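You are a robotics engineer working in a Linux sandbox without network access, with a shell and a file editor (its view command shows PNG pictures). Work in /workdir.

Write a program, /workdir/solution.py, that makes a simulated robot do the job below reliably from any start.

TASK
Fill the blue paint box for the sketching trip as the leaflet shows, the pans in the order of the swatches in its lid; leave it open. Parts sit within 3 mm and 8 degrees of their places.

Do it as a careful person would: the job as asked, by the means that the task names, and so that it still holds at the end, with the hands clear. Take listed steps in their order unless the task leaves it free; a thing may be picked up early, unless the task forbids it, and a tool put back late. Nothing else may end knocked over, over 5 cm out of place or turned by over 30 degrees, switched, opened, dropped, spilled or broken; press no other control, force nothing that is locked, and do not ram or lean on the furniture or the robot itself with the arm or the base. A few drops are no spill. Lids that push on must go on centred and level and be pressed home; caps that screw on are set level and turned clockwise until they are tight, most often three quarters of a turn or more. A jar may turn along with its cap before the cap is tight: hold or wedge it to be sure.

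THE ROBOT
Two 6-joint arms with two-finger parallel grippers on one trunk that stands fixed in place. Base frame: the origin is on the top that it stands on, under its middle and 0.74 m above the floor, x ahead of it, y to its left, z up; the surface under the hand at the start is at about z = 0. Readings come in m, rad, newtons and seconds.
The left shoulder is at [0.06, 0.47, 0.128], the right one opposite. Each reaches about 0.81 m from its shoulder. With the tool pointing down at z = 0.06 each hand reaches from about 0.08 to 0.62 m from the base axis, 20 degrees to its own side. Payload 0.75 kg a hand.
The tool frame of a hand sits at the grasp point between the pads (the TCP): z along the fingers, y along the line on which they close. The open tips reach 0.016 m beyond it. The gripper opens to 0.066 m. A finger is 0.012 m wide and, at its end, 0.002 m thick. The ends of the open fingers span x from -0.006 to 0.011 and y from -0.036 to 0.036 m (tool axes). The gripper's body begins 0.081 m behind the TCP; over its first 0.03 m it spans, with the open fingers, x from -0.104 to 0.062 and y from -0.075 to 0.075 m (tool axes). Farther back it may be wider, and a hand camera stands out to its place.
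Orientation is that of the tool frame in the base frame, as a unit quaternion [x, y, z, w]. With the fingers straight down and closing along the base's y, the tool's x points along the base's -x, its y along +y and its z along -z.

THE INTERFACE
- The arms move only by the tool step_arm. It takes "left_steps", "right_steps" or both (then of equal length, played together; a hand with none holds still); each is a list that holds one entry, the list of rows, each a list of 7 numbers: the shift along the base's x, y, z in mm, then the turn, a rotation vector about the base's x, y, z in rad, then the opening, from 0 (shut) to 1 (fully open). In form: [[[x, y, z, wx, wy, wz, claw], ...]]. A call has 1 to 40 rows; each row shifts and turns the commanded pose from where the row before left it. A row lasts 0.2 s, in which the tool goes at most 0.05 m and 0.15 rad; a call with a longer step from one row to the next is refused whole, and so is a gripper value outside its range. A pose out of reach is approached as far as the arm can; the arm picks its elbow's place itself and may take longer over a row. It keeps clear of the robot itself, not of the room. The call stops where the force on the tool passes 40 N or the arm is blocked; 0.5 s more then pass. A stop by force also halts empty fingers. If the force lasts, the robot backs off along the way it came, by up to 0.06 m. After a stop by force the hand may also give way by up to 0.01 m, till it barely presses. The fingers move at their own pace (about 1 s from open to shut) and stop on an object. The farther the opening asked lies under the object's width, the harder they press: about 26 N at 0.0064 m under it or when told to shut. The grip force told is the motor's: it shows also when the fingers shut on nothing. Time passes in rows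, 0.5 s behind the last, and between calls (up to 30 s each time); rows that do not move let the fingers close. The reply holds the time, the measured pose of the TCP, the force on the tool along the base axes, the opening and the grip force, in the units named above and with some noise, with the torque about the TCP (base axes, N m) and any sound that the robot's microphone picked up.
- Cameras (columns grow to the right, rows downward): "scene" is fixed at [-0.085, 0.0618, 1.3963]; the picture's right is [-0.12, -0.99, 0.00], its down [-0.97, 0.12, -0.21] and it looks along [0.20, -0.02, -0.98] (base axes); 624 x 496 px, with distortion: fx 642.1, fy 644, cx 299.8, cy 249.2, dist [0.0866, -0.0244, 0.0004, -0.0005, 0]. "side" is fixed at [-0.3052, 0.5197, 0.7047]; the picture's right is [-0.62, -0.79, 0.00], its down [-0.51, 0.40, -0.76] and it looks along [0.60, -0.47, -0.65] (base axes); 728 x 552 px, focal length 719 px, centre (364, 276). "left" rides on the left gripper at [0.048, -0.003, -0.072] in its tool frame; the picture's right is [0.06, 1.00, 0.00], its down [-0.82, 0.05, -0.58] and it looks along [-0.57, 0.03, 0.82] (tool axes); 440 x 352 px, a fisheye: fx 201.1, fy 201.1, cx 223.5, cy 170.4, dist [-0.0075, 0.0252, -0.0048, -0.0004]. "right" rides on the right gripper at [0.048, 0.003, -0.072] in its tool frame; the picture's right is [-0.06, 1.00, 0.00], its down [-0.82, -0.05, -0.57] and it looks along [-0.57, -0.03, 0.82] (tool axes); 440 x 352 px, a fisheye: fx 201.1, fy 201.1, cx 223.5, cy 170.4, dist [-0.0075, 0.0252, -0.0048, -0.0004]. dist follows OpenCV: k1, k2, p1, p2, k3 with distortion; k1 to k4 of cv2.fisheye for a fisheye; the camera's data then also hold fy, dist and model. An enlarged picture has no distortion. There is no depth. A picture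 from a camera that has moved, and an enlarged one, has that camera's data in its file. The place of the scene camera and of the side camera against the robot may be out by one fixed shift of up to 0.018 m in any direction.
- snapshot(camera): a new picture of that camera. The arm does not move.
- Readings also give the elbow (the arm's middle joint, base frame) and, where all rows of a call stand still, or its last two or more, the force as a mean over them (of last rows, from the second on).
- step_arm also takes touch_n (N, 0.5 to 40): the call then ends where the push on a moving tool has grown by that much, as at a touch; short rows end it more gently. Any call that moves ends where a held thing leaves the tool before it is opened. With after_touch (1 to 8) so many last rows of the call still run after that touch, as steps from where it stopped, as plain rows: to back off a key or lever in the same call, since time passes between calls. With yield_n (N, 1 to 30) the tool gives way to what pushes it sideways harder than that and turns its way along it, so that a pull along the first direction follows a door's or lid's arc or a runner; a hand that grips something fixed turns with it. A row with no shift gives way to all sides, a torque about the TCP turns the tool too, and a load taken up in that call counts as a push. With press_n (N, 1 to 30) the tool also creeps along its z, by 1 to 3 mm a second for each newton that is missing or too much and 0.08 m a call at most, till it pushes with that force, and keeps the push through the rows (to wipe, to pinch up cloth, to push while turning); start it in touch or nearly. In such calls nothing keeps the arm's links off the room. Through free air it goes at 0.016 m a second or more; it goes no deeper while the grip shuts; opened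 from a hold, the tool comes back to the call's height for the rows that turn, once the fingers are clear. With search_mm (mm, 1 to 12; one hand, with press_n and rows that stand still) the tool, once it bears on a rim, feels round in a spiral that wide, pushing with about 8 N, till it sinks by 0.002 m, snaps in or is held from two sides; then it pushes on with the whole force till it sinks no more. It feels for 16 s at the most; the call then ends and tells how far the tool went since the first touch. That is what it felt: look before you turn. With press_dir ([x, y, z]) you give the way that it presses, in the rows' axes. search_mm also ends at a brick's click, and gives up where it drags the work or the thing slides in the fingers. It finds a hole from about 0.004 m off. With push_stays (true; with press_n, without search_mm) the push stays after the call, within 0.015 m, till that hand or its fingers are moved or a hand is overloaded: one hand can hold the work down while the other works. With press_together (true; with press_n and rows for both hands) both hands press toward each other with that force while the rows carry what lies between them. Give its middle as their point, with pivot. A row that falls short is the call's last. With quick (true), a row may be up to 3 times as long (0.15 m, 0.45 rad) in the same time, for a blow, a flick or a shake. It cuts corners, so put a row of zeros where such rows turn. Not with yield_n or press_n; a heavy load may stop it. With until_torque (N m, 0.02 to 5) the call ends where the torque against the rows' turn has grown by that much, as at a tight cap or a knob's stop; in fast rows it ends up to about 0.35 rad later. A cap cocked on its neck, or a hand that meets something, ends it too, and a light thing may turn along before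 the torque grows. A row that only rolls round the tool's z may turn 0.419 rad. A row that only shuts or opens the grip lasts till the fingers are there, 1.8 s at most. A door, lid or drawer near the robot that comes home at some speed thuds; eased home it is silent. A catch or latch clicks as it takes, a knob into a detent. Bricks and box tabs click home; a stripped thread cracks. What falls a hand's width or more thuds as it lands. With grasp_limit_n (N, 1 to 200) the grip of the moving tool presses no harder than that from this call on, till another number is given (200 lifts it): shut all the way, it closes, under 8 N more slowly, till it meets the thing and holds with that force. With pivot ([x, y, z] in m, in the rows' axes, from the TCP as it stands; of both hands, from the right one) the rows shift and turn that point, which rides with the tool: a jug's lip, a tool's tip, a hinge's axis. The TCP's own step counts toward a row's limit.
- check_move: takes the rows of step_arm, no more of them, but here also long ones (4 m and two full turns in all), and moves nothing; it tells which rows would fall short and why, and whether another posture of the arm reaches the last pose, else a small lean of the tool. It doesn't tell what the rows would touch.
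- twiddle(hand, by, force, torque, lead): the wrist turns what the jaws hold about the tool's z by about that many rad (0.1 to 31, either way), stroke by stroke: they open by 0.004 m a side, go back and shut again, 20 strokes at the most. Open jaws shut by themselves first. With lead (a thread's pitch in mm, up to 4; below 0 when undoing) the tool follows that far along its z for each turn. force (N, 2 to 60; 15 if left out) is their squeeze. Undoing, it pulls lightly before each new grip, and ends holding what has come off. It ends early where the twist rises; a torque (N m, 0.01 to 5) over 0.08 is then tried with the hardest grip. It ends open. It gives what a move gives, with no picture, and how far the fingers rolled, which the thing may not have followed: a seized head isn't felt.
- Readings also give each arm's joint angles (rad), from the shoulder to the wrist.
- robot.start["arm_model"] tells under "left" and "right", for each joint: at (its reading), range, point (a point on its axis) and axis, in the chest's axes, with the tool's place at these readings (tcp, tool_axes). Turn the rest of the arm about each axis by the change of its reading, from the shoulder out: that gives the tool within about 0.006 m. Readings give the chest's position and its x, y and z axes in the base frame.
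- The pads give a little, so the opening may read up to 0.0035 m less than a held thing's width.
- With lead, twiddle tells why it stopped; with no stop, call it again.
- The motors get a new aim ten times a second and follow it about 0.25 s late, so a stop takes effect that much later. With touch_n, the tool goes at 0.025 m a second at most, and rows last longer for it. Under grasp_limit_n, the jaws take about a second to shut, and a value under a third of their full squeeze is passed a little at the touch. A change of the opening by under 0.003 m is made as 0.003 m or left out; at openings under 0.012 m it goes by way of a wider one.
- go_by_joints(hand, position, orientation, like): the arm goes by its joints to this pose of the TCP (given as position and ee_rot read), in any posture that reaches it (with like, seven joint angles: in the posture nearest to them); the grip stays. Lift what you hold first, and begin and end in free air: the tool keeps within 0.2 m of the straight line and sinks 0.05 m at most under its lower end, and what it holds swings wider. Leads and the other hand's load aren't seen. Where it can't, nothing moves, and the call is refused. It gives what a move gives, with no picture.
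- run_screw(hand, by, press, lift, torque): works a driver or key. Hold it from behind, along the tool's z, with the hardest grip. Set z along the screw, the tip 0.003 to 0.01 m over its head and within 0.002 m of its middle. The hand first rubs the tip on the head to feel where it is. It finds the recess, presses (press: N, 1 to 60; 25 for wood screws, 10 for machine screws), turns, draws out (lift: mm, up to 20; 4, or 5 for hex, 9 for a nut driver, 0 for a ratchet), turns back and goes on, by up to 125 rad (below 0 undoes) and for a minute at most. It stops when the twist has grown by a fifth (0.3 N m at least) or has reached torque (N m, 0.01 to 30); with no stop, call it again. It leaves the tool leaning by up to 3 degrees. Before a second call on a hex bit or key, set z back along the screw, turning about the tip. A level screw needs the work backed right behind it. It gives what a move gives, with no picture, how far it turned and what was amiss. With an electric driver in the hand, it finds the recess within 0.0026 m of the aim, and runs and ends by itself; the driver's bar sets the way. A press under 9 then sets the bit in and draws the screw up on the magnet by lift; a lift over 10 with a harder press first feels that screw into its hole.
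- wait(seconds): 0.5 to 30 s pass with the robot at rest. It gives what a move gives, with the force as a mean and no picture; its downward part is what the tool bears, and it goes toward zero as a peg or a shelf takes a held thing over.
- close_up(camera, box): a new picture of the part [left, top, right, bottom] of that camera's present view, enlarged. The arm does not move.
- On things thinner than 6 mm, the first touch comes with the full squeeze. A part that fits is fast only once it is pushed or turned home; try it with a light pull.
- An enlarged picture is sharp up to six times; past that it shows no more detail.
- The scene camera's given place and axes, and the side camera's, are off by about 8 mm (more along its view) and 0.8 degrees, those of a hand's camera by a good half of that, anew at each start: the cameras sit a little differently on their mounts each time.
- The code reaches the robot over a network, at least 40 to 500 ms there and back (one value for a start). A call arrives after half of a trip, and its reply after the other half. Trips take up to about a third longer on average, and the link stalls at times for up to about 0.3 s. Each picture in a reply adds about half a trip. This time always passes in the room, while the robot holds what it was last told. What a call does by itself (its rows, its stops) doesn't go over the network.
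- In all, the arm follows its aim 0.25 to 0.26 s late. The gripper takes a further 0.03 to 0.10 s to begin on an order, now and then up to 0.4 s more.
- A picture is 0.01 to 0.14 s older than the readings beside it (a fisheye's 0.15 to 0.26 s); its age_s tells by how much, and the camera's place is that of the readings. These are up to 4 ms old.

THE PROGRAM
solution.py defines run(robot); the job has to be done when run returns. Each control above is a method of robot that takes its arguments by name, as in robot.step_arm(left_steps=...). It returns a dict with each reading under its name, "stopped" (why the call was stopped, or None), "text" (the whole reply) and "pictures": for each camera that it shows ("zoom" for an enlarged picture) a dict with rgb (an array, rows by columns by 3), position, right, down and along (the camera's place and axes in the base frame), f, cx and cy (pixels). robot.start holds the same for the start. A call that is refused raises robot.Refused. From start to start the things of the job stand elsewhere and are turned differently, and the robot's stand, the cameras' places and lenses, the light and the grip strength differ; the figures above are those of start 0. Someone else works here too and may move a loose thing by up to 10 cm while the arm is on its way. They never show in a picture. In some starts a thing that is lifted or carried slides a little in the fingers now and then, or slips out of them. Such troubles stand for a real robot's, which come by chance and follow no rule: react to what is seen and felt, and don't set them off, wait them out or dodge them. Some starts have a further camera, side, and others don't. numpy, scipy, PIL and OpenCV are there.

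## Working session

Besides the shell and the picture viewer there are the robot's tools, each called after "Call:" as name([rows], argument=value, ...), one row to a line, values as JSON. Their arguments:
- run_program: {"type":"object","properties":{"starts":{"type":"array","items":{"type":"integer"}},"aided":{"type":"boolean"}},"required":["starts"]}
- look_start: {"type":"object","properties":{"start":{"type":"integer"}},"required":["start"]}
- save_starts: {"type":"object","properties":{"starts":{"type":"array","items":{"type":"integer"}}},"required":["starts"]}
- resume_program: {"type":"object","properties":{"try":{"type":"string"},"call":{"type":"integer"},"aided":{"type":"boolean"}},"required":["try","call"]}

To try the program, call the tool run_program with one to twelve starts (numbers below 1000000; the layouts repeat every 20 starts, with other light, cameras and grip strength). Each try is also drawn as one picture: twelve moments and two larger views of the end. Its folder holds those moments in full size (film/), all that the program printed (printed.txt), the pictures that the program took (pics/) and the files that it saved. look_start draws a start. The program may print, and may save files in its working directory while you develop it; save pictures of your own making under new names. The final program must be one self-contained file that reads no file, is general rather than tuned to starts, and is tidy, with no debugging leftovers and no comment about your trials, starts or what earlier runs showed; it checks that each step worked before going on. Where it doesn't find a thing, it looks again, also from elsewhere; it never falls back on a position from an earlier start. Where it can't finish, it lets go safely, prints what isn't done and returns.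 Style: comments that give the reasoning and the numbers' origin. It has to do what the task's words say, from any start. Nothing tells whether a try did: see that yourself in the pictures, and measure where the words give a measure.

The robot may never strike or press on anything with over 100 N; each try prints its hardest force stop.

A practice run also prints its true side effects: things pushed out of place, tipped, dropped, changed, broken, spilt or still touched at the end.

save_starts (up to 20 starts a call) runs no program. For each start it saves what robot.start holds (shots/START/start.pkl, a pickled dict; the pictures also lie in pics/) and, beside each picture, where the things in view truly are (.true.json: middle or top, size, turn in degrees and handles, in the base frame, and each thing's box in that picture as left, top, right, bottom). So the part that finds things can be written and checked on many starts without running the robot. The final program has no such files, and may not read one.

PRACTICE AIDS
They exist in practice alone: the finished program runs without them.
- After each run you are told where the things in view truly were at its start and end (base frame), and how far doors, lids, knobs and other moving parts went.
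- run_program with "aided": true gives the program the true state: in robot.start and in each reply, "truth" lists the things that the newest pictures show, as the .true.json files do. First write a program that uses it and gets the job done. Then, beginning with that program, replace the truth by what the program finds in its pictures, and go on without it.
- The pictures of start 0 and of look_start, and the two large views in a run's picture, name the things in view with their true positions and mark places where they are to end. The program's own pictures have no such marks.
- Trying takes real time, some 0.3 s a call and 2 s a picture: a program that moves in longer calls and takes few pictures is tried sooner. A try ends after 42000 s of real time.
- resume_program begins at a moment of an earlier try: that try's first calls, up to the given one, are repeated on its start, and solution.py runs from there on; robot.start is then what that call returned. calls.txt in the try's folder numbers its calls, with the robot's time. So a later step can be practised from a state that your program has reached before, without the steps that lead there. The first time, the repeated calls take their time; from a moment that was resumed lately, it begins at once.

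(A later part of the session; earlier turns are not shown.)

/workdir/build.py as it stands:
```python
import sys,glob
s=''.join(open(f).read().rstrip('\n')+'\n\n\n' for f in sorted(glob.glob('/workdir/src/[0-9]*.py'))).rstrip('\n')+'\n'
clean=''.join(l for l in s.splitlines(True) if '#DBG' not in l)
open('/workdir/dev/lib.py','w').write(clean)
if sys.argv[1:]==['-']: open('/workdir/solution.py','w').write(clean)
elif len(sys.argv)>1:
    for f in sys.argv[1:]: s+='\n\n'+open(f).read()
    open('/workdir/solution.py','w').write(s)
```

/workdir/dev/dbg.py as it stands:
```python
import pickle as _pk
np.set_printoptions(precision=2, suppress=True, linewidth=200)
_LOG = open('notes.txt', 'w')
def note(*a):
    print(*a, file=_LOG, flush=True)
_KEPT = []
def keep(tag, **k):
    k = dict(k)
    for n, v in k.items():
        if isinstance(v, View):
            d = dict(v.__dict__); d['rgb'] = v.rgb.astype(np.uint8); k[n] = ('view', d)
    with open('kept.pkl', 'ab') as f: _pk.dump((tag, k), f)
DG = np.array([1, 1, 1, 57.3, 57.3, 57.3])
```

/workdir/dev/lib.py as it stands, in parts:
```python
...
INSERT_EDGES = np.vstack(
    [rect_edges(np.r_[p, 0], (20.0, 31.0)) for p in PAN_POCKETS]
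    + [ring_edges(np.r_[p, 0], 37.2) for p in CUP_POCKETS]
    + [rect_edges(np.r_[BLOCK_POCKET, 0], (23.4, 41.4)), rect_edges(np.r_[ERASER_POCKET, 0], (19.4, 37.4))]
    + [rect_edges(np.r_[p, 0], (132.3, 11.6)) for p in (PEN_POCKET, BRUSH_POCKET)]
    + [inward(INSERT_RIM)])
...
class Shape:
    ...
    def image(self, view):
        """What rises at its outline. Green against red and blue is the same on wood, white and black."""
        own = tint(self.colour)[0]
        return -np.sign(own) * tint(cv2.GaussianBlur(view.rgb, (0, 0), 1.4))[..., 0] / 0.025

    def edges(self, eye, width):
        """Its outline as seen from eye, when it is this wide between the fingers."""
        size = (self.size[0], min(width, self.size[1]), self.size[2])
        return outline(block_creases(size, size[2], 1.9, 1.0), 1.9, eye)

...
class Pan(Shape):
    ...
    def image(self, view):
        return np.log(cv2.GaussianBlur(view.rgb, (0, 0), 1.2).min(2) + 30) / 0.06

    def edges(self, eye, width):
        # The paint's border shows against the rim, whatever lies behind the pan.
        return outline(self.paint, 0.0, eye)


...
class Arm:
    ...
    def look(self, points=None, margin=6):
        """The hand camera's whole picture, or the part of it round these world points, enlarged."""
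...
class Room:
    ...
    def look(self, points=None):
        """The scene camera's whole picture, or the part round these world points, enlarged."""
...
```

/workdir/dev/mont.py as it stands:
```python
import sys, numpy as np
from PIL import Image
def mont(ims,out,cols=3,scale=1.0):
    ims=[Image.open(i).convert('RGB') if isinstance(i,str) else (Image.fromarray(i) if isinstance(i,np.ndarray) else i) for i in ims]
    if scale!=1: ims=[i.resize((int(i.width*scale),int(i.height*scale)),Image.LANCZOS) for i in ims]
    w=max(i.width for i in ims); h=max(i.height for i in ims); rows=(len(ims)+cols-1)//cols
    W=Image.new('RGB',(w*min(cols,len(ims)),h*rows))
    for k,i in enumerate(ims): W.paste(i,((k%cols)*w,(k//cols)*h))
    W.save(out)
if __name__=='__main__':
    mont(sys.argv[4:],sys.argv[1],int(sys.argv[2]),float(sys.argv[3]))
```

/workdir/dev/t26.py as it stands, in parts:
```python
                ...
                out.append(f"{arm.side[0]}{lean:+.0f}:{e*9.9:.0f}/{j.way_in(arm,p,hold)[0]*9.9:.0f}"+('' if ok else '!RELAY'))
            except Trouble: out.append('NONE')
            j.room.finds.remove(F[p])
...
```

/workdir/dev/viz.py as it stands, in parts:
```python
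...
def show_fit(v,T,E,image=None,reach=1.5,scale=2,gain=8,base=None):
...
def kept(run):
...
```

```bash
cd /workdir/dev
sed -e "s/except Trouble: out.append('NONE')/except Trouble:\n                f=F[p]; print(s,p.name,f.pose[:2,3],yaw_of(f.pose)\/DEG,[(round(j.arms[0].reach_margin(T),2),round(j.room.clearance(apply(T,HAND_POINTS))),round(min(o.distance(apply(T,fingertip_points(39))).min() for o in j.room.finds if o is not f),1)) for l in(-20,0,20) for y in(0,np.pi) for T in [f.pose@tool_pose((0,0,6),y,l*DEG)]],j.room.box[:2,3])/; s/^    print(s,' '.*$//" t26.py > t26b.py; python3 t26b.py | sed 's/np.float64//g'
```

```text
12 paint pan 10 [184. 395.] -121.99999999999999 [((0.38), -15, (162.4)), ((0.37), -15, (162.6)), ((0.35), -15, (162.5)), ((0.35), -15, (162.5)), ((0.38), -15, (162.6)), ((0.38), -14, (162.4))] [310.  60.]
14 paint pan 1 [194. 384.] 51.0 [((0.39), -2, (42.5)), ((0.44), 1, (50.3)), ((0.39), -1, (47.1)), ((0.39), -1, (47.5)), ((0.44), 3, (50.0)), ((0.39), -1, (42.9))] [213.  -6.]
15 paint pan 9 [90. 27.] -74.0 [((0.26), -1, (107.4)), ((0.08), -1, (99.5)), ((0.75), -3, (104.4)), ((0.12), -3, (104.0)), ((0.52), -1, (99.8)), ((0.24), -1, (107.1))] [211. -21.]
```

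Call:
run_program(starts=[2,11], aided=true)

```text
start 2: the program crashed; ended at 811 s after 481 calls; force stops 0; side effects: none; picture: runs/013_start2/film.png
truly, at the start (base frame, m): blue paint box middle [0.319, -0.024, 0.008], turned -90.0 degrees; large yellow paint pan middle [0.274, 0.19, 0.006], turned 109.0 degrees; large orange paint pan middle [0.183, 0.025, 0.006], turned 116.0 degrees; large red paint pan middle [0.206, 0.106, 0.006], turned 75.0 degrees; large pink paint pan middle [0.354, 0.26, 0.006], turned 119.0 degrees; large purple paint pan middle [0.469, 0.181, 0.006], turned -90.0 degrees; large blue paint pan middle [0.509, 0.292, 0.006], turned 70.0 degrees; large teal paint pan middle [0.422, 0.127, 0.006], turned -6.0 degrees; large green paint pan middle [0.061, 0.227, 0.006], turned 82.0 degrees; large beige paint pan middle [0.346, 0.169, 0.006], turned -173.0 degrees; large brown paint pan middle [0.147, 0.208, 0.006], turned 180.0 degrees; large grey paint pan middle [0.394, 0.327, 0.006], turned 100.0 degrees; large black paint pan middle [0.268, 0.129, 0.006], turned 167.0 degrees; little water cup middle [0.412, -0.415, 0.011], turned -87.0 degrees; little water cup middle [0.414, -0.183, 0.011], turned -97.0 degrees; blotting block middle [0.111, -0.056, 0.01], turned -169.0 degrees
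truly, at the end (base frame, m): blue paint box middle [0.32, -0.023, 0.008], turned -89.0 degrees; large yellow paint pan middle [0.369, 0.067, 0.018], turned -89.0 degrees; large orange paint pan middle [0.369, 0.043, 0.018], turned -89.0 degrees; large red paint pan middle [0.369, 0.02, 0.018], turned -90.0 degrees; large pink paint pan middle [0.37, -0.005, 0.018], turned -90.0 degrees; large purple paint pan middle [0.37, -0.029, 0.018], turned 91.0 degrees; large blue paint pan middle [0.37, -0.053, 0.018], turned 91.0 degrees; large teal paint pan middle [0.321, 0.067, 0.018], turned 90.0 degrees; large green paint pan middle [0.321, 0.043, 0.018], turned -90.0 degrees; large beige paint pan middle [0.321, 0.018, 0.018], turned 91.0 degrees; large brown paint pan middle [0.322, -0.005, 0.018], turned 90.0 degrees; large grey paint pan middle [0.322, -0.029, 0.018], turned -89.0 degrees; large black paint pan middle [0.32, -0.053, 0.02], turned -90.0 degrees; little water cup middle [0.369, -0.103, 0.017], turned -175.0 degrees; little water cup middle [0.325, -0.103, 0.017], turned -127.0 degrees; blotting block middle [0.272, -0.078, 0.021], turned -89.0 degrees
Traceback (most recent call last):
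  File "solution.py", line 1489, in run
    Job(robot).run()
    ~~~~~~~~~~~~~~^^
  File "solution.py", line 1484, in run
    self.find_box()
    ~~~~~~~~~~~~~^^
  File "solution.py", line 1153, in find_box
    self.room.find_box()
    ~~~~~~~~~~~~~~~~~~^^
  File "solution.py", line 1001, in find_box
    raise Trouble("the paint box can't be seen")
<run_path>.Trouble: the paint box can't be seen

start 11: the program crashed; ended at 1077 s after 684 calls; force stops 0; side effects: none; picture: runs/013_start11/film.png
truly, at the start (base frame, m): blue paint box middle [0.31, 0.06, 0.008], turned -90.0 degrees; large yellow paint pan middle [0.253, 0.333, 0.006], turned 174.0 degrees; large orange paint pan middle [0.333, 0.248, 0.006], turned 103.0 degrees; large red paint pan middle [0.475, 0.26, 0.006], turned -93.0 degrees; large pink paint pan middle [0.25, 0.283, 0.006], turned -49.0 degrees; large purple paint pan middle [0.181, 0.156, 0.006], turned 65.0 degrees; large blue paint pan middle [0.333, 0.375, 0.006], turned -27.0 degrees; large teal paint pan middle [0.128, 0.202, 0.006], turned 111.0 degrees; large green paint pan middle [0.468, 0.38, 0.006], turned -25.0 degrees; large beige paint pan middle [0.249, 0.215, 0.006], turned 179.0 degrees; large brown paint pan middle [0.473, 0.187, 0.006], turned 159.0 degrees; large grey paint pan middle [0.4, 0.249, 0.006], turned 81.0 degrees; large black paint pan middle [0.426, 0.206, 0.006], turned -7.0 degrees; little water cup middle [0.506, -0.221, 0.011], turned 91.0 degrees; little water cup middle [0.251, -0.272, 0.011], turned 5.0 degrees; blotting block middle [0.227, -0.096, 0.01], turned 99.0 degrees
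truly, at the end (base frame, m): blue paint box middle [0.311, 0.063, 0.008], turned -91.0 degrees; large yellow paint pan middle [0.362, 0.152, 0.018], turned -91.0 degrees; large orange paint pan middle [0.362, 0.129, 0.018], turned -91.0 degrees; large red paint pan middle [0.361, 0.105, 0.018], turned 89.0 degrees; large pink paint pan middle [0.361, 0.081, 0.018], turned 89.0 degrees; large purple paint pan middle [0.36, 0.057, 0.018], turned -91.0 degrees; large blue paint pan middle [0.36, 0.033, 0.018], turned 89.0 degrees; large teal paint pan middle [0.314, 0.153, 0.018], turned -91.0 degrees; large green paint pan middle [0.313, 0.129, 0.018], turned 89.0 degrees; large beige paint pan middle [0.313, 0.105, 0.018], turned 89.0 degrees; large brown paint pan middle [0.313, 0.081, 0.018], turned -91.0 degrees; large grey paint pan middle [0.319, 0.061, 0.023], turned -88.0 degrees; large black paint pan middle [0.312, 0.033, 0.018], turned 89.0 degrees; little water cup middle [0.358, -0.017, 0.017], turned -1.0 degrees; little water cup middle [0.314, -0.017, 0.017], turned -25.0 degrees; blotting block middle [0.262, 0.009, 0.018], turned 89.0 degrees
paint pan 10: something is under the fingers
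pen: the fingers missed it
Traceback (most recent call last):
  File "solution.py", line 1489, in run
    Job(robot).run()
    ~~~~~~~~~~~~~~^^
  File "solution.py", line 1484, in run
    self.find_box()
    ~~~~~~~~~~~~~^^
  File "solution.py", line 1153, in find_box
    self.room.find_box()
    ~~~~~~~~~~~~~~~~~~^^
  File "solution.py", line 1001, in find_box
    raise Trouble("the paint box can't be seen")
<run_path>.Trouble: the paint box can't be seen
```

```bash
cd /workdir
grep -v "^cal \|find \|match" runs/013_start2/notes.txt | awk 'NR<42 || /^paint pan 12/{f=1} NR>=42&&NR<43{f=0} f' | cut -c1-130 | head -150
```

```text
find_box 1.0 1160 [319.93 -10.87  40.48   0.01  -0.    -1.56]
find_box 1.0 1160 [319.9  -10.81  16.     0.     0.    -1.56]
calibrated left 9 [-0.06 -0.03  0.    0.    0.   -0.  ] [  2.31   0.71  11.68 -41.62 -35.41 -35.35  -3.88  -3.16  -4.91  -8.02   8
find_box 1.0 1160 [319.9  -10.81  16.     0.     0.    -1.56]
calibrated right 9 [ 0.  0.  0.  0.  0. -0.] [ 21.44   2.27   0.41 -51.16 -26.12 -12.86  -0.36   2.67   0.02  -1.34  14.49  -0.15 
find_box 1.0 1160 [319.9  -10.81  16.     0.     0.    -1.56]
paint pan 1
   plan left 0.96 1.96 [0.   0.   5.5  0.   0.   3.14]
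   inspect 1.0 90 [ 0.08  0.33 -1.25 -0.05 -0.25  1.16]
   take miss [-0.91 -0.49  0.75]
   grip 29.5
   way 1.0 0 (-1, 1)
   hold 1.0 90 [-0.12 -0.03 -0.3   0.03 -0.47  0.3 ] 29.5
   box 0.98 509 [ 0.12 -0.85 -0.46 -0.15 -0.04 -0.09]
      above [-3.23 -2.69] 4.0 8.6 yaw 0.14
      dip [-3.35 -3.04] -2.4 1.8 yaw -0.15
      slide [-3.52 -2.84] -2.7 1.6 yaw -0.82
      slide [-0.34  0.24] -5.9 -1.6 yaw -0.67
      level [-0.11  0.64] -5.6 -5.4 yaw -0.36
   box 0.95 475 [ 0.09  0.53 -0.21 -0.19 -0.   -0.11]
   seated 1.0 90 [ 0.03  0.2   0.93 -0.46 -0.15  0.17] 152.6
paint pan 2
   plan left 0.96 1.96 [0.   0.   5.5  0.   0.   3.14]
   inspect 1.0 90 [-0.69  0.6   0.47 -0.07 -0.23 -2.23]
   take miss [-0.66  0.99 -0.35]
   grip 29.5
   way 1.0 0 (-1, 1)
   hold 1.0 90 [ 0.4  -0.13 -0.01 -0.03 -0.27  0.2 ] 29.5
   box 0.99 506 [ 0.11  0.17 -0.33 -0.11 -0.04 -0.01]
      above [-1.31 -2.34] 1.0 5.4 yaw -0.05
      dip [-2.58 -1.3 ] -0.8 3.6 yaw 0.03
      dip more [-2.07 -1.61] -2.0 2.4 yaw 0.18
      slide [-2.16 -1.4 ] -2.5 2.0 yaw -0.48
      slide [-0.29  0.01] -5.6 -0.9 yaw -0.5
      level [-0.17  0.16] -5.1 -4.9 yaw -0.16
   box 0.93 475 [-0.33  0.15 -0.25 -0.18 -0.06 -0.06]
   seated 1.0 90 [ 0.38  0.28  1.3  -0.21 -0.32  0.21] 193.2
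paint pan 3
   plan left 0.96 1.96 [0.  0.  5.5 0.  0.  0. ]
   inspect 1.0 90 [-0.93  0.45 -0.34  0.04  0.4  -2.01]
   take miss [ 0.79 -0.47  2.97]
paint pan 12
   plan left 0.96 1.91 [0.  0.  5.5 0.  0.  0. ]
   inspect 1.0 90 [ 0.37  0.65 -0.95 -0.01  0.31  2.13]
   take miss [-0.8  -0.02  0.69]
   grip 29.5
   way 0.95 0 (-1, -1)
   hold 1.0 90 [ 0.05  0.03  0.77 -0.02  0.04  0.31] 29.5
   box 0.85 244 [ 0.54 -0.2   2.33  1.03  0.56 -0.04]
      above [-0.94 -1.77] 0.8 5.2 yaw -0.16
      dip [-0.87 -0.3 ] -4.0 0.0 yaw 0.48
      slide [2.21 1.44] -2.2 2.3 yaw 0.5
      slide [3.04 2.74] -3.0 1.6 yaw 0.47
      slide [4.3  4.78] -3.2 1.4 yaw 0.6
      level [-0.44  2.52] -2.2 -1.8 yaw 0.35
   box 0.84 292 [-0.53  0.29  2.53  1.15  0.42  0.08]
   seated 1.0 90 [  0.58  -3.86   2.14 -11.22  -0.3   -0.15] 594.3
water cup 1
   plan right 0.96 1.96 [ 0.  0. 12.  0.  0.  0.]
   inspect 0.98 118 [-0.27 -0.78 -1.38 -0.03  0.24  0.  ]
   take miss [ 0.22 -0.65  0.17]
   grip 35.3
   way 1.0 0 (-1, 1)
   hold 0.95 114 [-0.15  0.15  0.52 -0.16  0.24  0.  ] 35.3
   box 0.97 214 [ 0.79 -0.45 -0.13 -0.12  0.12  0.23]
      above [-1.48 -1.54] 3.3 6.3 yaw -0.14
      dip [-0.99 -0.91] -1.8 1.4 yaw 0.12
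      slide [1.58 0.66] -3.9 -0.4 yaw 0.24
      level [2.72 1.67] -9.0 -8.8 yaw 0.37
   box 0.91 241 [-0.87  1.13 -0.05 -0.04 -0.1   0.4 ]
   seated 0.95 114 [ 0.16  0.72  0.99 -0.11  0.22 -0.  ] 632.1
water cup 2
   plan right 0.96 1.96 [ 0.  0. 12.  0.  0.  0.]
   inspect 0.98 118 [-0.03 -0.44 -0.72  0.    0.24  0.  ]
   take miss [ 1.09 -0.48  1.49]
   take miss [-1.01 -0.54 -2.03]
   take miss [1.24 0.89 0.72]
   grip 35.0
   way 1.0 60 (-1, 1)
   hold 0.93 112 [ 0.1  -0.04  0.14  0.12  0.28 -0.  ] 35.0
   box 1.0 229 [-0.13  0.22 -0.05 -0.17  0.   -0.08]
      above [-3.35 -2.33] 3.1 6.1 yaw 0.13
      again [-2.97 -1.59] 1.7 5.0 yaw -0.04
      dip [-0.71 -1.67] -2.5 0.6 yaw 0.0
      slide [0.54 0.21] -6.4 -2.9 yaw -0.02
      level [0.95 0.26] -10.5 -10.4 yaw 0.02
   box 0.9 257 [-0.11  0.13 -0.02 -0.01  0.02  0.01]
   seated 0.9 108 [-0.67  0.67  1.03 -0.28  0.11 -0.  ] 666.9
blotting block
   plan left 0.9 1.9 [ 0.    0.   10.87  0.    0.17  0.  ]
   inspect 0.89 124 [-0.48 -0.52 -0.26 -0.15  0.82  3.38]
   take miss [-0.03  1.13  1.63]
   take miss [-0.54  0.44 -0.96]
   grip 34.7
   way 1.0 180 (-1, 1)
   hold 0.77 98 [  4.91   0.28  -2.92   0.24 -11.53   0.05] 33.5
   box 0.95 291 [ 0.32 -0.07  0.72 -0.21  0.13 -0.11]
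      above [-1.52 -2.26] 3.3 7.7 yaw 0.01
      dip [-3.06 -1.1 ] -1.7 2.8 yaw -0.24
      slide [1.13 3.48] -4.9 -0.3 yaw -0.1
      level [-0.67  2.98] -7.6 -7.3 yaw -0.04
   box 0.86 288 [ 0.02  0.24  1.28 -0.03  0.02  0.05]
   seated 0.91 128 [  4.77  -0.09   5.43   0.05 -27.85   0.13] 709.7
eraser
   plan right 0.96 1.91 [0. 0. 6. 0. 0. 0.]
   inspect 1.0 112 [-0.63  0.31 -1.19 -0.01  0.44  3.15]
   take miss [-1.17  0.23  0.89]
   grip 34.7
   way 0.95 180 (-1, -1)
   hold 0.71 78 [ 0.36  0.37 -0.06 -0.33  2.17 -0.3 ] 34.7
   box 0.98 230 [-0.74 -0.43  0.15  0.06  0.32  0.13]
      above [-2.41 -1.45] 3.2 7.5 yaw -0.33
      dip [-3.34 -1.79] -1.7 2.8 yaw 0.02
      slide [0.42 0.75] -2.5 2.1 yaw -0.14
      slide [0.62 0.72] -5.3 -0.6 yaw -0.38
      level [0.61 0.78] -5.6 -5.4 yaw -0.17
   box 0.93 383 [-0.02  0.17  0.83 -0.23 -0.02 -0.02]
   seated 0.9 101 [-1.59 -0.68 -0.93  1.07  4.64 -0.31] 748.2
pen
   plan right 0.96 1.96 [50.    0.    2.    0.    0.    3.14]
   inspect 0.75 120 [-1.12  1.19 -0.43  0.   -0.52  0.09]
   take miss [0.38 0.65 1.03]
   grip 8.7
   way 1.0 0 (-1, 0)
   hold 0.76 121 [-5.36 -0.23 -4.02  0.01  1.68  0.22] 8.7
   box 0.88 38 [-0.15 -0.07  0.32  0.08  0.09 -0.11]
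      above [-1.97  0.26] 2.2 5.6 yaw -0.05
      dip [-2.09 -1.79] -2.7 0.5 yaw 0.08
      slide [ 1.68 -1.88] -5.1 -1.6 yaw 0.07
      level [ 0.41 -0.9 ] -5.5 -5.1 yaw 0.17
   box 0.76 148 [2.73 0.26 1.5  0.94 0.38 0.08]
   seated 0.77 124 [ 1.84 -1.32  0.42  0.13 -2.1  -0.34] 775.5
brush
   plan right 0.96 1.96 [50.    0.    2.    0.    0.    3.14]
   inspect 0.69 102 [ 1.24  0.65  0.22  0.   -0.85 -0.09]
   take miss [-0.23  0.69  0.61]
   grip 8.7
   way 1.0 0 (-1, 0)
   hold 0.86 127 [-4.68  0.26 -3.02  0.01  0.07 -0.33] 8.7
   box 0.71 47 [-6.26 -0.18 -0.88  0.18 -0.5  -0.03]
      above [-2.93 -0.11] 5.3 7.6 yaw 0.13
      dip [-1.9  -0.32] -4.2 -0.9 yaw 0.17
      slide [ 2.45 -0.21] -5.5 -2.8 yaw 0.16
      level [ 2.93 -0.11] -3.3 -2.2 yaw 0.15
   box 0.75 137 [ 6.   -0.03  1.37  0.03  0.37  0.03]
   seated 0.79 118 [-4.63 -1.   -0.97 -0.03 -1.19  0.02] 802.6
find_box 0.13 156 [626.6   -4.61  16.01  -0.    -0.     1.58]
find_box 0.13 155 [626.53  -4.71  16.01  -0.    -0.     1.58]
find_box 0.14 158 [626.67  -4.69  16.01  -0.    -0.     1.58]
```

View /workdir/runs/013_start2/film.png

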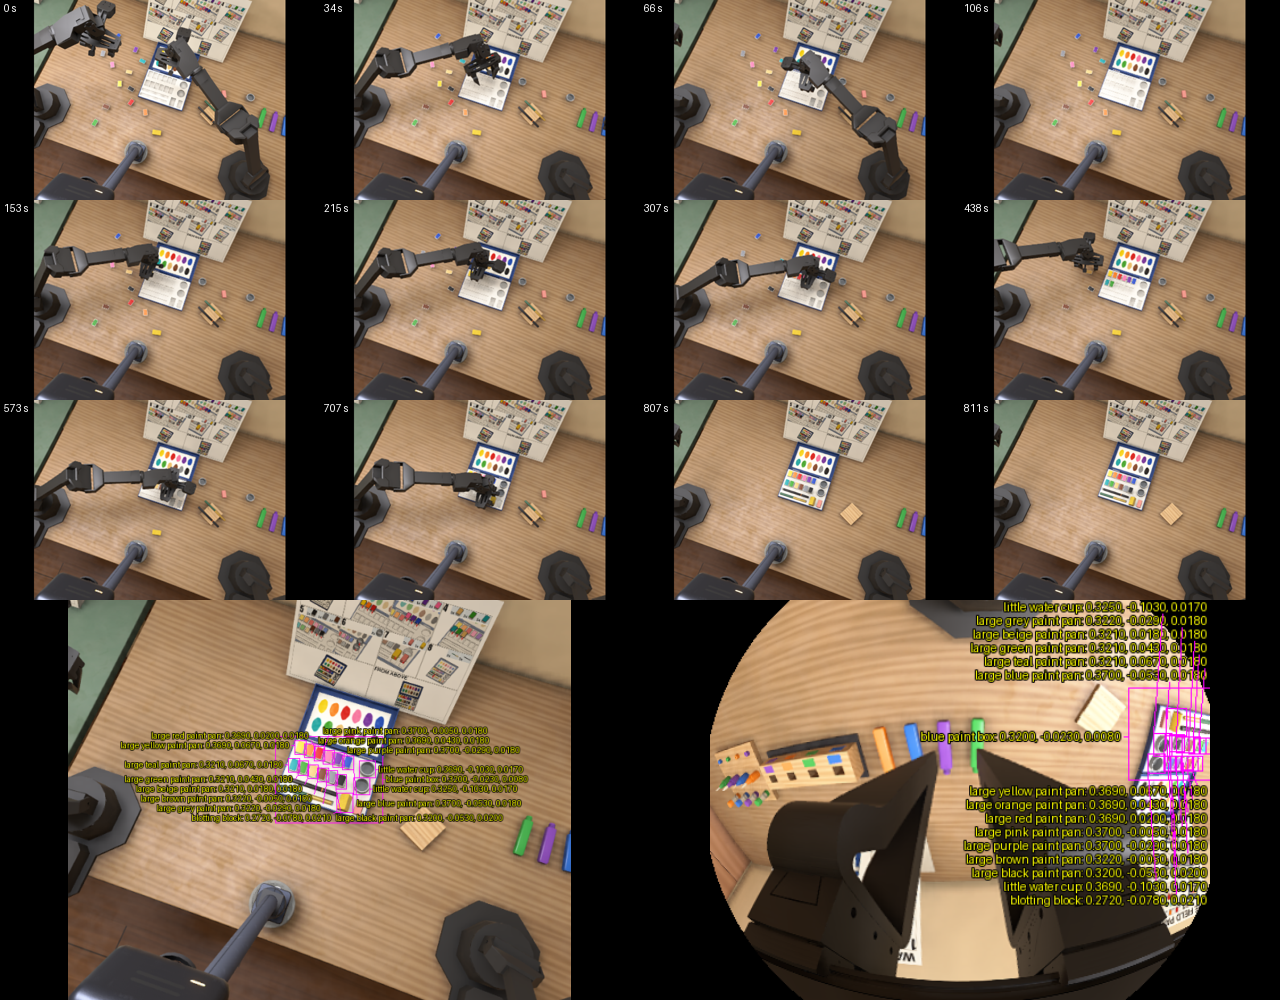

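```bash
cd /workdir/dev && cat > look.py <<'E'
# usage: look.py run idx idx ...   |  look.py run  (lists)
from viz import *
import sys
S={s.name:s for s in SHAPES}
def draw(k):
    v=k['view']; im=np.clip(v.rgb,0,255).astype(np.uint8).copy()
    if 'F' in k:
        if k['tag']=='box': im=show_fit(v,k['F'],INSERT_EDGES,None,3,1,3)
        else:
            sh=S[k['name']]; im=show_fit(v,k['F'],lambda e:sh.edges(e,k.get('opening',99)+1),sh.image(v),4,1,3)
    cv2.putText(im,f"{k['tag']} {k.get('name','')}",(4,14),0,.5,(0,255,0),1); return im
if __name__=='__main__':
    K=kept(sys.argv[1])
    if len(sys.argv)==2: print('; '.join(f"{i} {k['tag']} {k.get('name','')}" for i,k in enumerate(K)))
    else: mont([draw(K[int(i)]) for i in sys.argv[2:]],'m.png',4,.9)
E
python3 look.py 013_start2 | tail -c 700; python3 look.py 013_start2 57 58 59 71 72 74 81 82 84 86 87 89
```

```text
ted pan; 50 inspect pan; 51 hold pan; 52 box paint pan 11; 53 box paint pan 11; 54 seated pan; 55 inspect pan; 56 hold pan; 57 box paint pan 12; 58 box paint pan 12; 59 seated pan; 60 inspect cup; 61 hold cup; 62 box water cup 1; 63 box water cup 1; 64 seated cup; 65 inspect cup; 66 hold cup; 67 box water cup 2; 68 box water cup 2; 69 seated cup; 70 inspect blotting block; 71 hold blotting block; 72 box blotting block; 73 box blotting block; 74 seated blotting block; 75 inspect eraser; 76 hold eraser; 77 box eraser; 78 box eraser; 79 seated eraser; 80 inspect pen; 81 hold pen; 82 box pen; 83 box pen; 84 seated pen; 85 inspect brush; 86 hold brush; 87 box brush; 88 box brush; 89 seated brush
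```

View /workdir/dev/m.png

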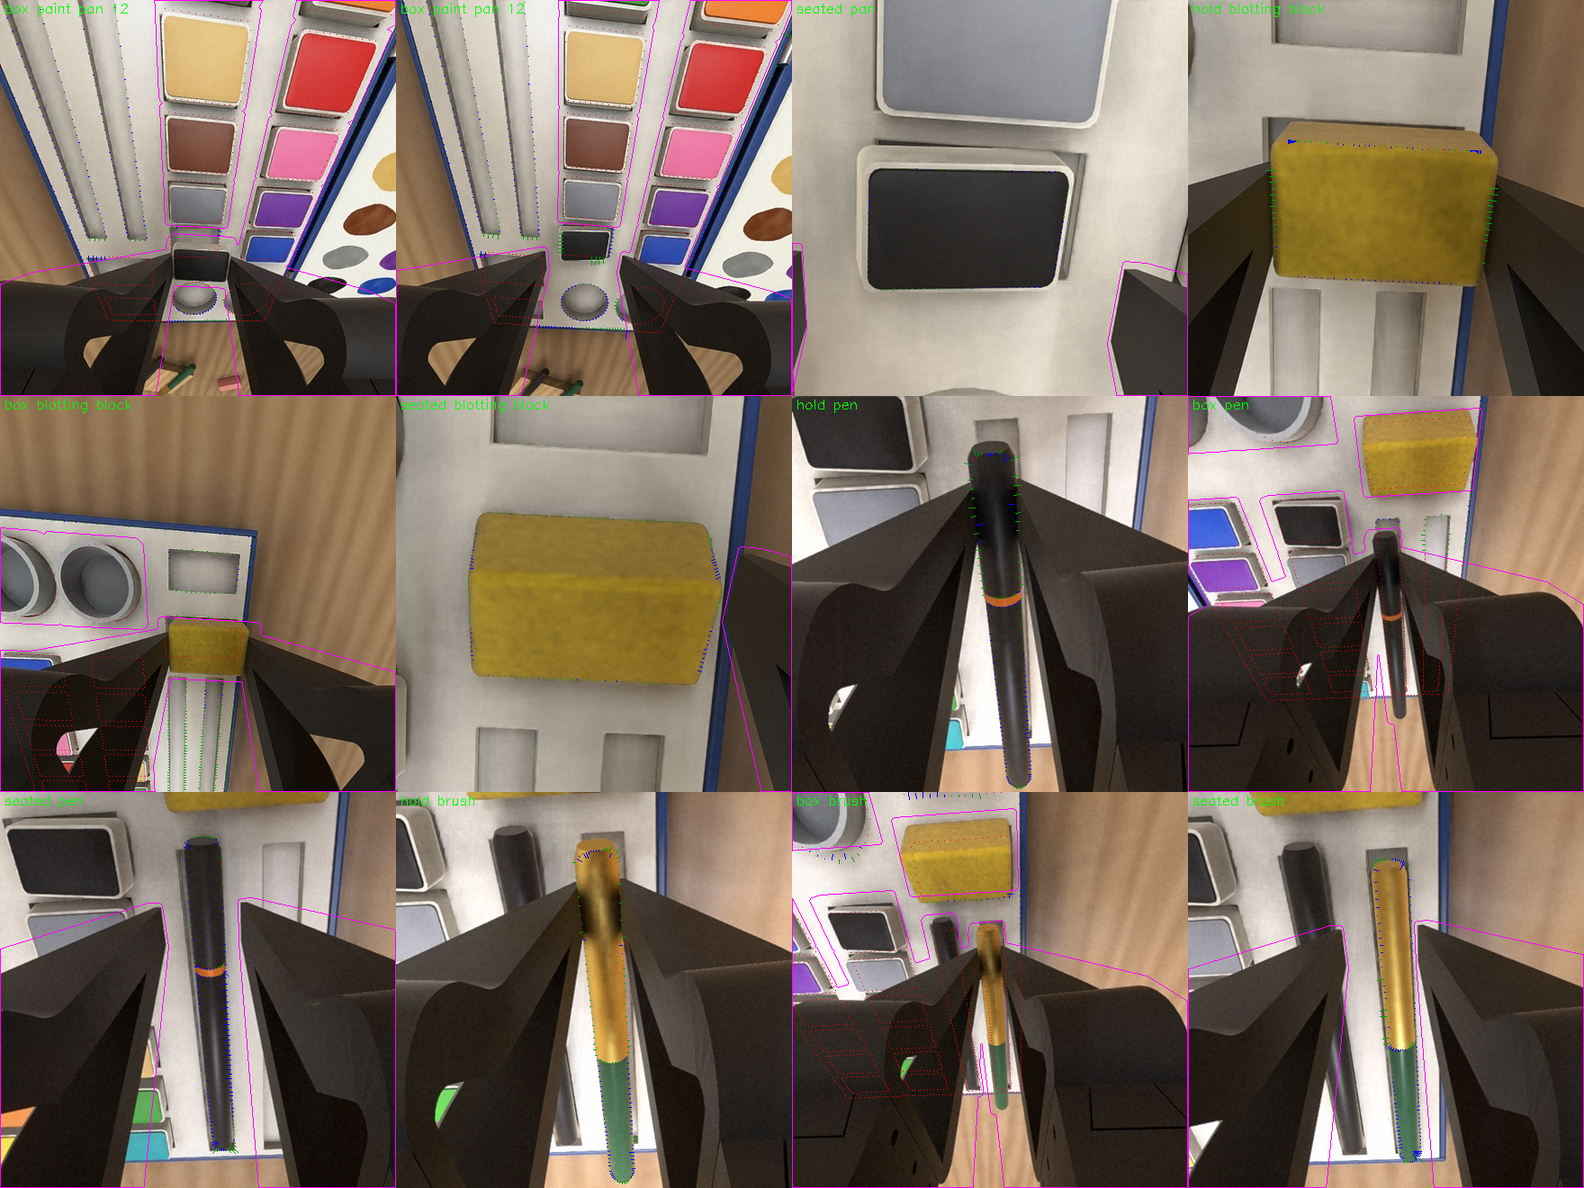

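```bash
cd /workdir && grep -v "^cal \|find \|match" runs/013_start11/notes.txt | awk '/^paint pan 10/{f=1} f' | grep -v "plan\|way\|grip " | cut -c1-100 | head -120; grep -h "find " runs/013_start2/notes.txt | cut -c1-90 | head -40
```

```text
paint pan 10
   inspect 1.0 90 [-0.43 -0.52 -0.5  -0.01 -0.12 -0.82]
   take miss [ 0.75 -2.77 10.88]
TROUBLE something is under the fingers
find_box 0.79 918 [303.49  67.71  16.01   0.    -0.    -1.59]
paint pan 10
   inspect 0.34 31 [ 0.56  1.83 -1.91 -0.07 -0.19 18.1 ]
find_box 0.79 917 [303.49  67.71  16.01   0.    -0.    -1.59]
paint pan 10
   inspect 1.0 90 [-0.77 -1.26  0.47 -0.05  0.05 -0.25]
   take miss [-0.16 -0.56  1.06]
   hold 1.0 90 [-0.08 -0.1   0.   -0.33  0.2   0.44] 29.2
   box 0.98 302 [-0.31 -0.04 -0.46 -0.19  0.03  0.06]
      above [-1.44 -3.74] 2.2 6.6 yaw -0.19
      again [-2.92 -0.63] 4.6 9.0 yaw 0.31
      again [ 0.45 -2.7 ] 0.8 5.2 yaw -0.47
      again [-2.71 -2.13] 2.0 6.4 yaw -0.04
      dip [-3.8  -0.84] -1.4 2.9 yaw 0.19
      slide [-3.45 -1.13] -3.0 1.5 yaw -0.83
      slide [-0.67  0.11] -4.9 -0.3 yaw -0.46
      level [-0.38  0.56] -4.6 -4.3 yaw -0.03
   box 0.9 294 [ 0.54  0.25  0.87 -0.06  0.01 -0.09]
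   seated 1.0 90 [-0.23  0.01  0.4   0.06 -0.11 -0.19] 549.3
paint pan 11
   inspect 1.0 90 [ 0.15 -0.93  0.08 -0.06 -0.09 -0.98]
   take miss [0.33 0.62 0.74]
   hold 0.97 87 [-0.13  0.12  0.77 -0.04 -0.71  0.09] 29.2
   box 0.94 256 [-2.24  0.63  1.77  0.94  0.21 -0.11]
      above [-2.81 -2.32] 3.5 7.9 yaw -0.08
      dip [-1.58 -1.22] -2.5 2.0 yaw 0.16
      slide [3.17 4.84] -2.4 2.0 yaw 0.01
      slide [3.31 4.46] -2.5 1.9 yaw -0.3
      slide [3.2  4.01] -3.5 1.0 yaw -0.43
      level [2.16 4.57] -2.6 -2.1 yaw 0.26
   box 0.87 333 [ 2.03 -0.38  0.96  0.26  0.35 -0.03]
   seated 1.0 90 [-4.5   4.74  5.38 -0.37 -0.51  0.35] 586.2
paint pan 12
   inspect 1.0 90 [-1.15 -0.57  0.02  0.03  0.18 -2.04]
   take miss [-0.46 -0.85  1.77]
   take miss [ 0.01  0.29 -0.12]
   hold 1.0 90 [ 0.92  0.05  0.26 -0.04  0.14 -0.06] 29.2
   box 0.9 219 [-0.66  0.33  1.36  0.92  0.49 -0.07]
      above [-0.42 -1.13] 2.2 6.3 yaw 0.35
      again [-1.48 -2.55] 1.2 5.6 yaw -0.12
      dip [-2.8  -2.59] -0.4 4.2 yaw -0.07
      dip more [-2.61 -2.68] -2.4 2.2 yaw -0.04
      slide [0.68 0.49] -4.3 0.5 yaw -0.18
      level [0.17 0.33] -5.9 -5.6 yaw 0.03
   box 0.84 261 [-0.54 -0.31  1.85  0.89  0.4   0.01]
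   seated 1.0 90 [ 0.8  -0.09 -0.92 -0.93 -0.29  0.19] 619.3
water cup 1
   inspect 0.98 118 [-0.1  -1.14 -1.11 -0.11  0.21  0.  ]
   take miss [ 0.72 -0.8   0.15]
   hold 0.97 116 [ 0.3  -0.05  0.66 -0.38  0.22  0.  ] 35.4
   box 0.99 218 [ 1.4  -0.43 -0.84 -0.18  0.08  0.24]
      above [-1.01 -2.18] 4.8 7.8 yaw 0.14
      dip [-0.61 -0.37] -2.6 -0.0 yaw -0.22
      slide [2.1 2.7] -5.7 -2.6 yaw -0.18
      level [2.49 3.18] -8.6 -8.2 yaw -0.26
   box 0.89 213 [-1.39  2.34  0.78 -0.   -0.1   0.7 ]
   seated 0.94 113 [-0.34  0.66  0.42 -0.22  0.43 -0.  ] 656.5
water cup 2
   inspect 0.99 119 [-0.46 -1.12 -1.31  0.06  0.22 -0.  ]
   take miss [0.6  0.11 2.05]
   take miss [ 0.02 -0.17 -0.35]
   hold 0.94 113 [-0.27  0.01  1.04 -0.05  0.38  0.  ] 35.4
   box 0.95 204 [-0.   -0.16  0.31 -0.1  -0.06 -0.08]
      above [-1.78 -1.97] 2.5 5.6 yaw 0.28
      dip [-3.08 -2.55] -2.1 1.0 yaw 0.26
      slide [0.61 0.34] -5.5 -2.3 yaw -0.23
      level [0.98 0.85] -6.8 -6.6 yaw -0.07
   box 0.86 243 [ 0.06 -0.23  1.01  0.03 -0.11  0.09]
   seated 0.94 113 [-0.49  1.15  0.38 -0.21  0.19 -0.  ] 689.5
blotting block
   inspect 0.96 134 [-2.23 -0.58 -3.75  0.4   0.81  2.56]
   take miss [-1.07  0.02  1.04]
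   hold 0.68 90 [ 1.69  0.33  0.92 -0.32  2.57  0.32] 35.2
   box 0.92 359 [-0.39  0.55  0.22 -0.05 -0.04 -0.01]
      above [-2.04 -2.34] 1.9 6.5 yaw -0.48
      dip [-1.61 -1.75] -2.7 1.8 yaw 0.15
      slide [0.2 2.3] -7.5 -2.7 yaw 0.33
      level [1.4  2.76] -8.6 -8.3 yaw 0.18
   box 0.94 447 [-0.35 -0.01  0.85  0.1   0.01 -0.01]
   seated 0.71 99 [-2.82  0.47  0.4  -0.08  7.85  0.  ] 722.5
eraser
   inspect 1.0 112 [ 1.76 -2.   -1.15 -0.13 -0.13 -2.54]
   take miss [ 0.86 -1.07  0.05]
   hold 0.74 81 [-0.62  0.13  0.21 -0.33  2.73  0.34] 34.5
   box 0.98 277 [ 0.33  0.03 -0.22  0.13  0.22 -0.01]
      above [-2.27 -1.34] 2.7 7.1 yaw -0.17
      dip [-2.08 -2.5 ] -1.4 3.0 yaw 0.39
      slide [0.14 0.96] -4.4 0.1 yaw 0.06
      level [0.66 0.99] -4.3 -4.2 yaw -0.2
   box 0.92 388 [ 0.12  0.05  1.56 -0.25 -0.1   0.05]
   seated 0.9 101 [-1.77 -0.64 -1.57  0.68  5.06 -0.2 ] 755.6
pen
   inspect 0.79 128 [-0.07  0.88 -1.23  0.01 -0.86  0.38]
   take miss [ 0.21 -0.48  0.65]
   hold 0.8 130 [-0.35 -0.5   1.29  0.1  -0.6   0.3 ] 8.5
   box 0.51 40 [ 3.    0.69  0.74 -0.06 -0.06 -0.15]
      above [-2.61  0.95] 3.3 5.7 yaw -0.41
      dip [-1.93  0.14] -2.2 1.0 yaw 0.2
      slide [1.9 1.9] -2.6 1.0 yaw -0.24
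      slide [4.48 2.38] -1.9 1.1 yaw -0.14
      slide [6.36 2.45] -2.2 1.0 yaw -0.04
      level [5.33 1.2 ] 0.4 2.5 yaw 0.31
   hold 0.78 127 [-6.57  0.27 -1.71  0.03  0.22 -0.14] 8.5
   box 0.67 70 [-5.74 -0.62 -0.06  0.15 -0.14  0.05]
      above [-2.33 -0.18] 2.0 5.0 yaw -0.21
      dip [-1.5   0.07] -0.7 2.1 yaw -0.22
      dip more [-1.57  0.15] -3.4 -0.8 yaw -0.23
      slide [2.04 1.18] -3.5 -0.9 yaw -0.29
      slide [4.86 1.91] -3.4 -0.9 yaw -0.53
      slide [7.41 2.51] -3.0 -1.0 yaw -0.77
      level [6.11 1.01] -1.1 1.8 yaw 0.04
   hold 0.79 128 [-2.67  0.2   0.87  0.07 -1.17 -0.19] 8.5
   box 0.72 83 [ 2.31  0.25 -0.01 -0.29  0.25 -0.18]
      above [-0.9  -1.41] 3.6 6.6 yaw -0.02
      again [-2.03 -0.21] 1.5 4.8 yaw 0.15
      dip [-2.89 -0.55] -1.7 1.3 yaw -0.15
   find pan 0.88 [183.6  38.4] 119 [268. 172.  98.]
   find blotting block 0.88 [113.2 -44.8] 8 [252. 204.  57.]
   find pen 0.47 [  58.8 -356.8] -180 [62. 56. 50.]
   find pan 0.89 [206.  118.4] 77 [239.  83.  72.]
   find pan 0.82 [ 60.4 238.4] 83 [114. 191.  88.]
   find eraser 0.82 [ 393.2 -283.2] 109 [259. 153. 130.]
   find pen 0.62 [ 260.4 -243.2] -118 [69. 57. 48.]
   find brush 0.68 [ 300.4 -262.4] -118 [175. 131.  80.]
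   find brush 0.59 [ 329.2 -209.6] 62 [164. 129.  88.]
   find pan 0.91 [422.  140.8] 176 [ 60. 170. 157.]
   find pan 0.81 [268.4 142.4] 165 [82. 77. 71.]
   find pan 0.7 [345.2 182.4] 10 [267. 210. 121.]
   find pan 0.84 [467.6 195.2] 93 [127.  67. 151.]
   find pan 0.93 [273.2 203.2] 108 [291. 244.  69.]
   find pan 0.94 [146.8 220.8] 0 [153. 101.  79.]
   find pan 0.82 [352.4 273.6] 119 [286. 136. 167.]
   find pan 0.67 [392.4 340. ] 103 [161. 154. 144.]
   find eraser 0.36 [146.8 217.6] 0 [160. 107.  84.]
   find cup 0.81 [ 414.8 -400. ] 0 [123. 124. 123.]
   find cup 0.79 [ 415.6 -168.8] 0 [126. 129. 127.]
   find pan 0.81 [507.6 305.6] 72 [ 67.  98. 198.]
```

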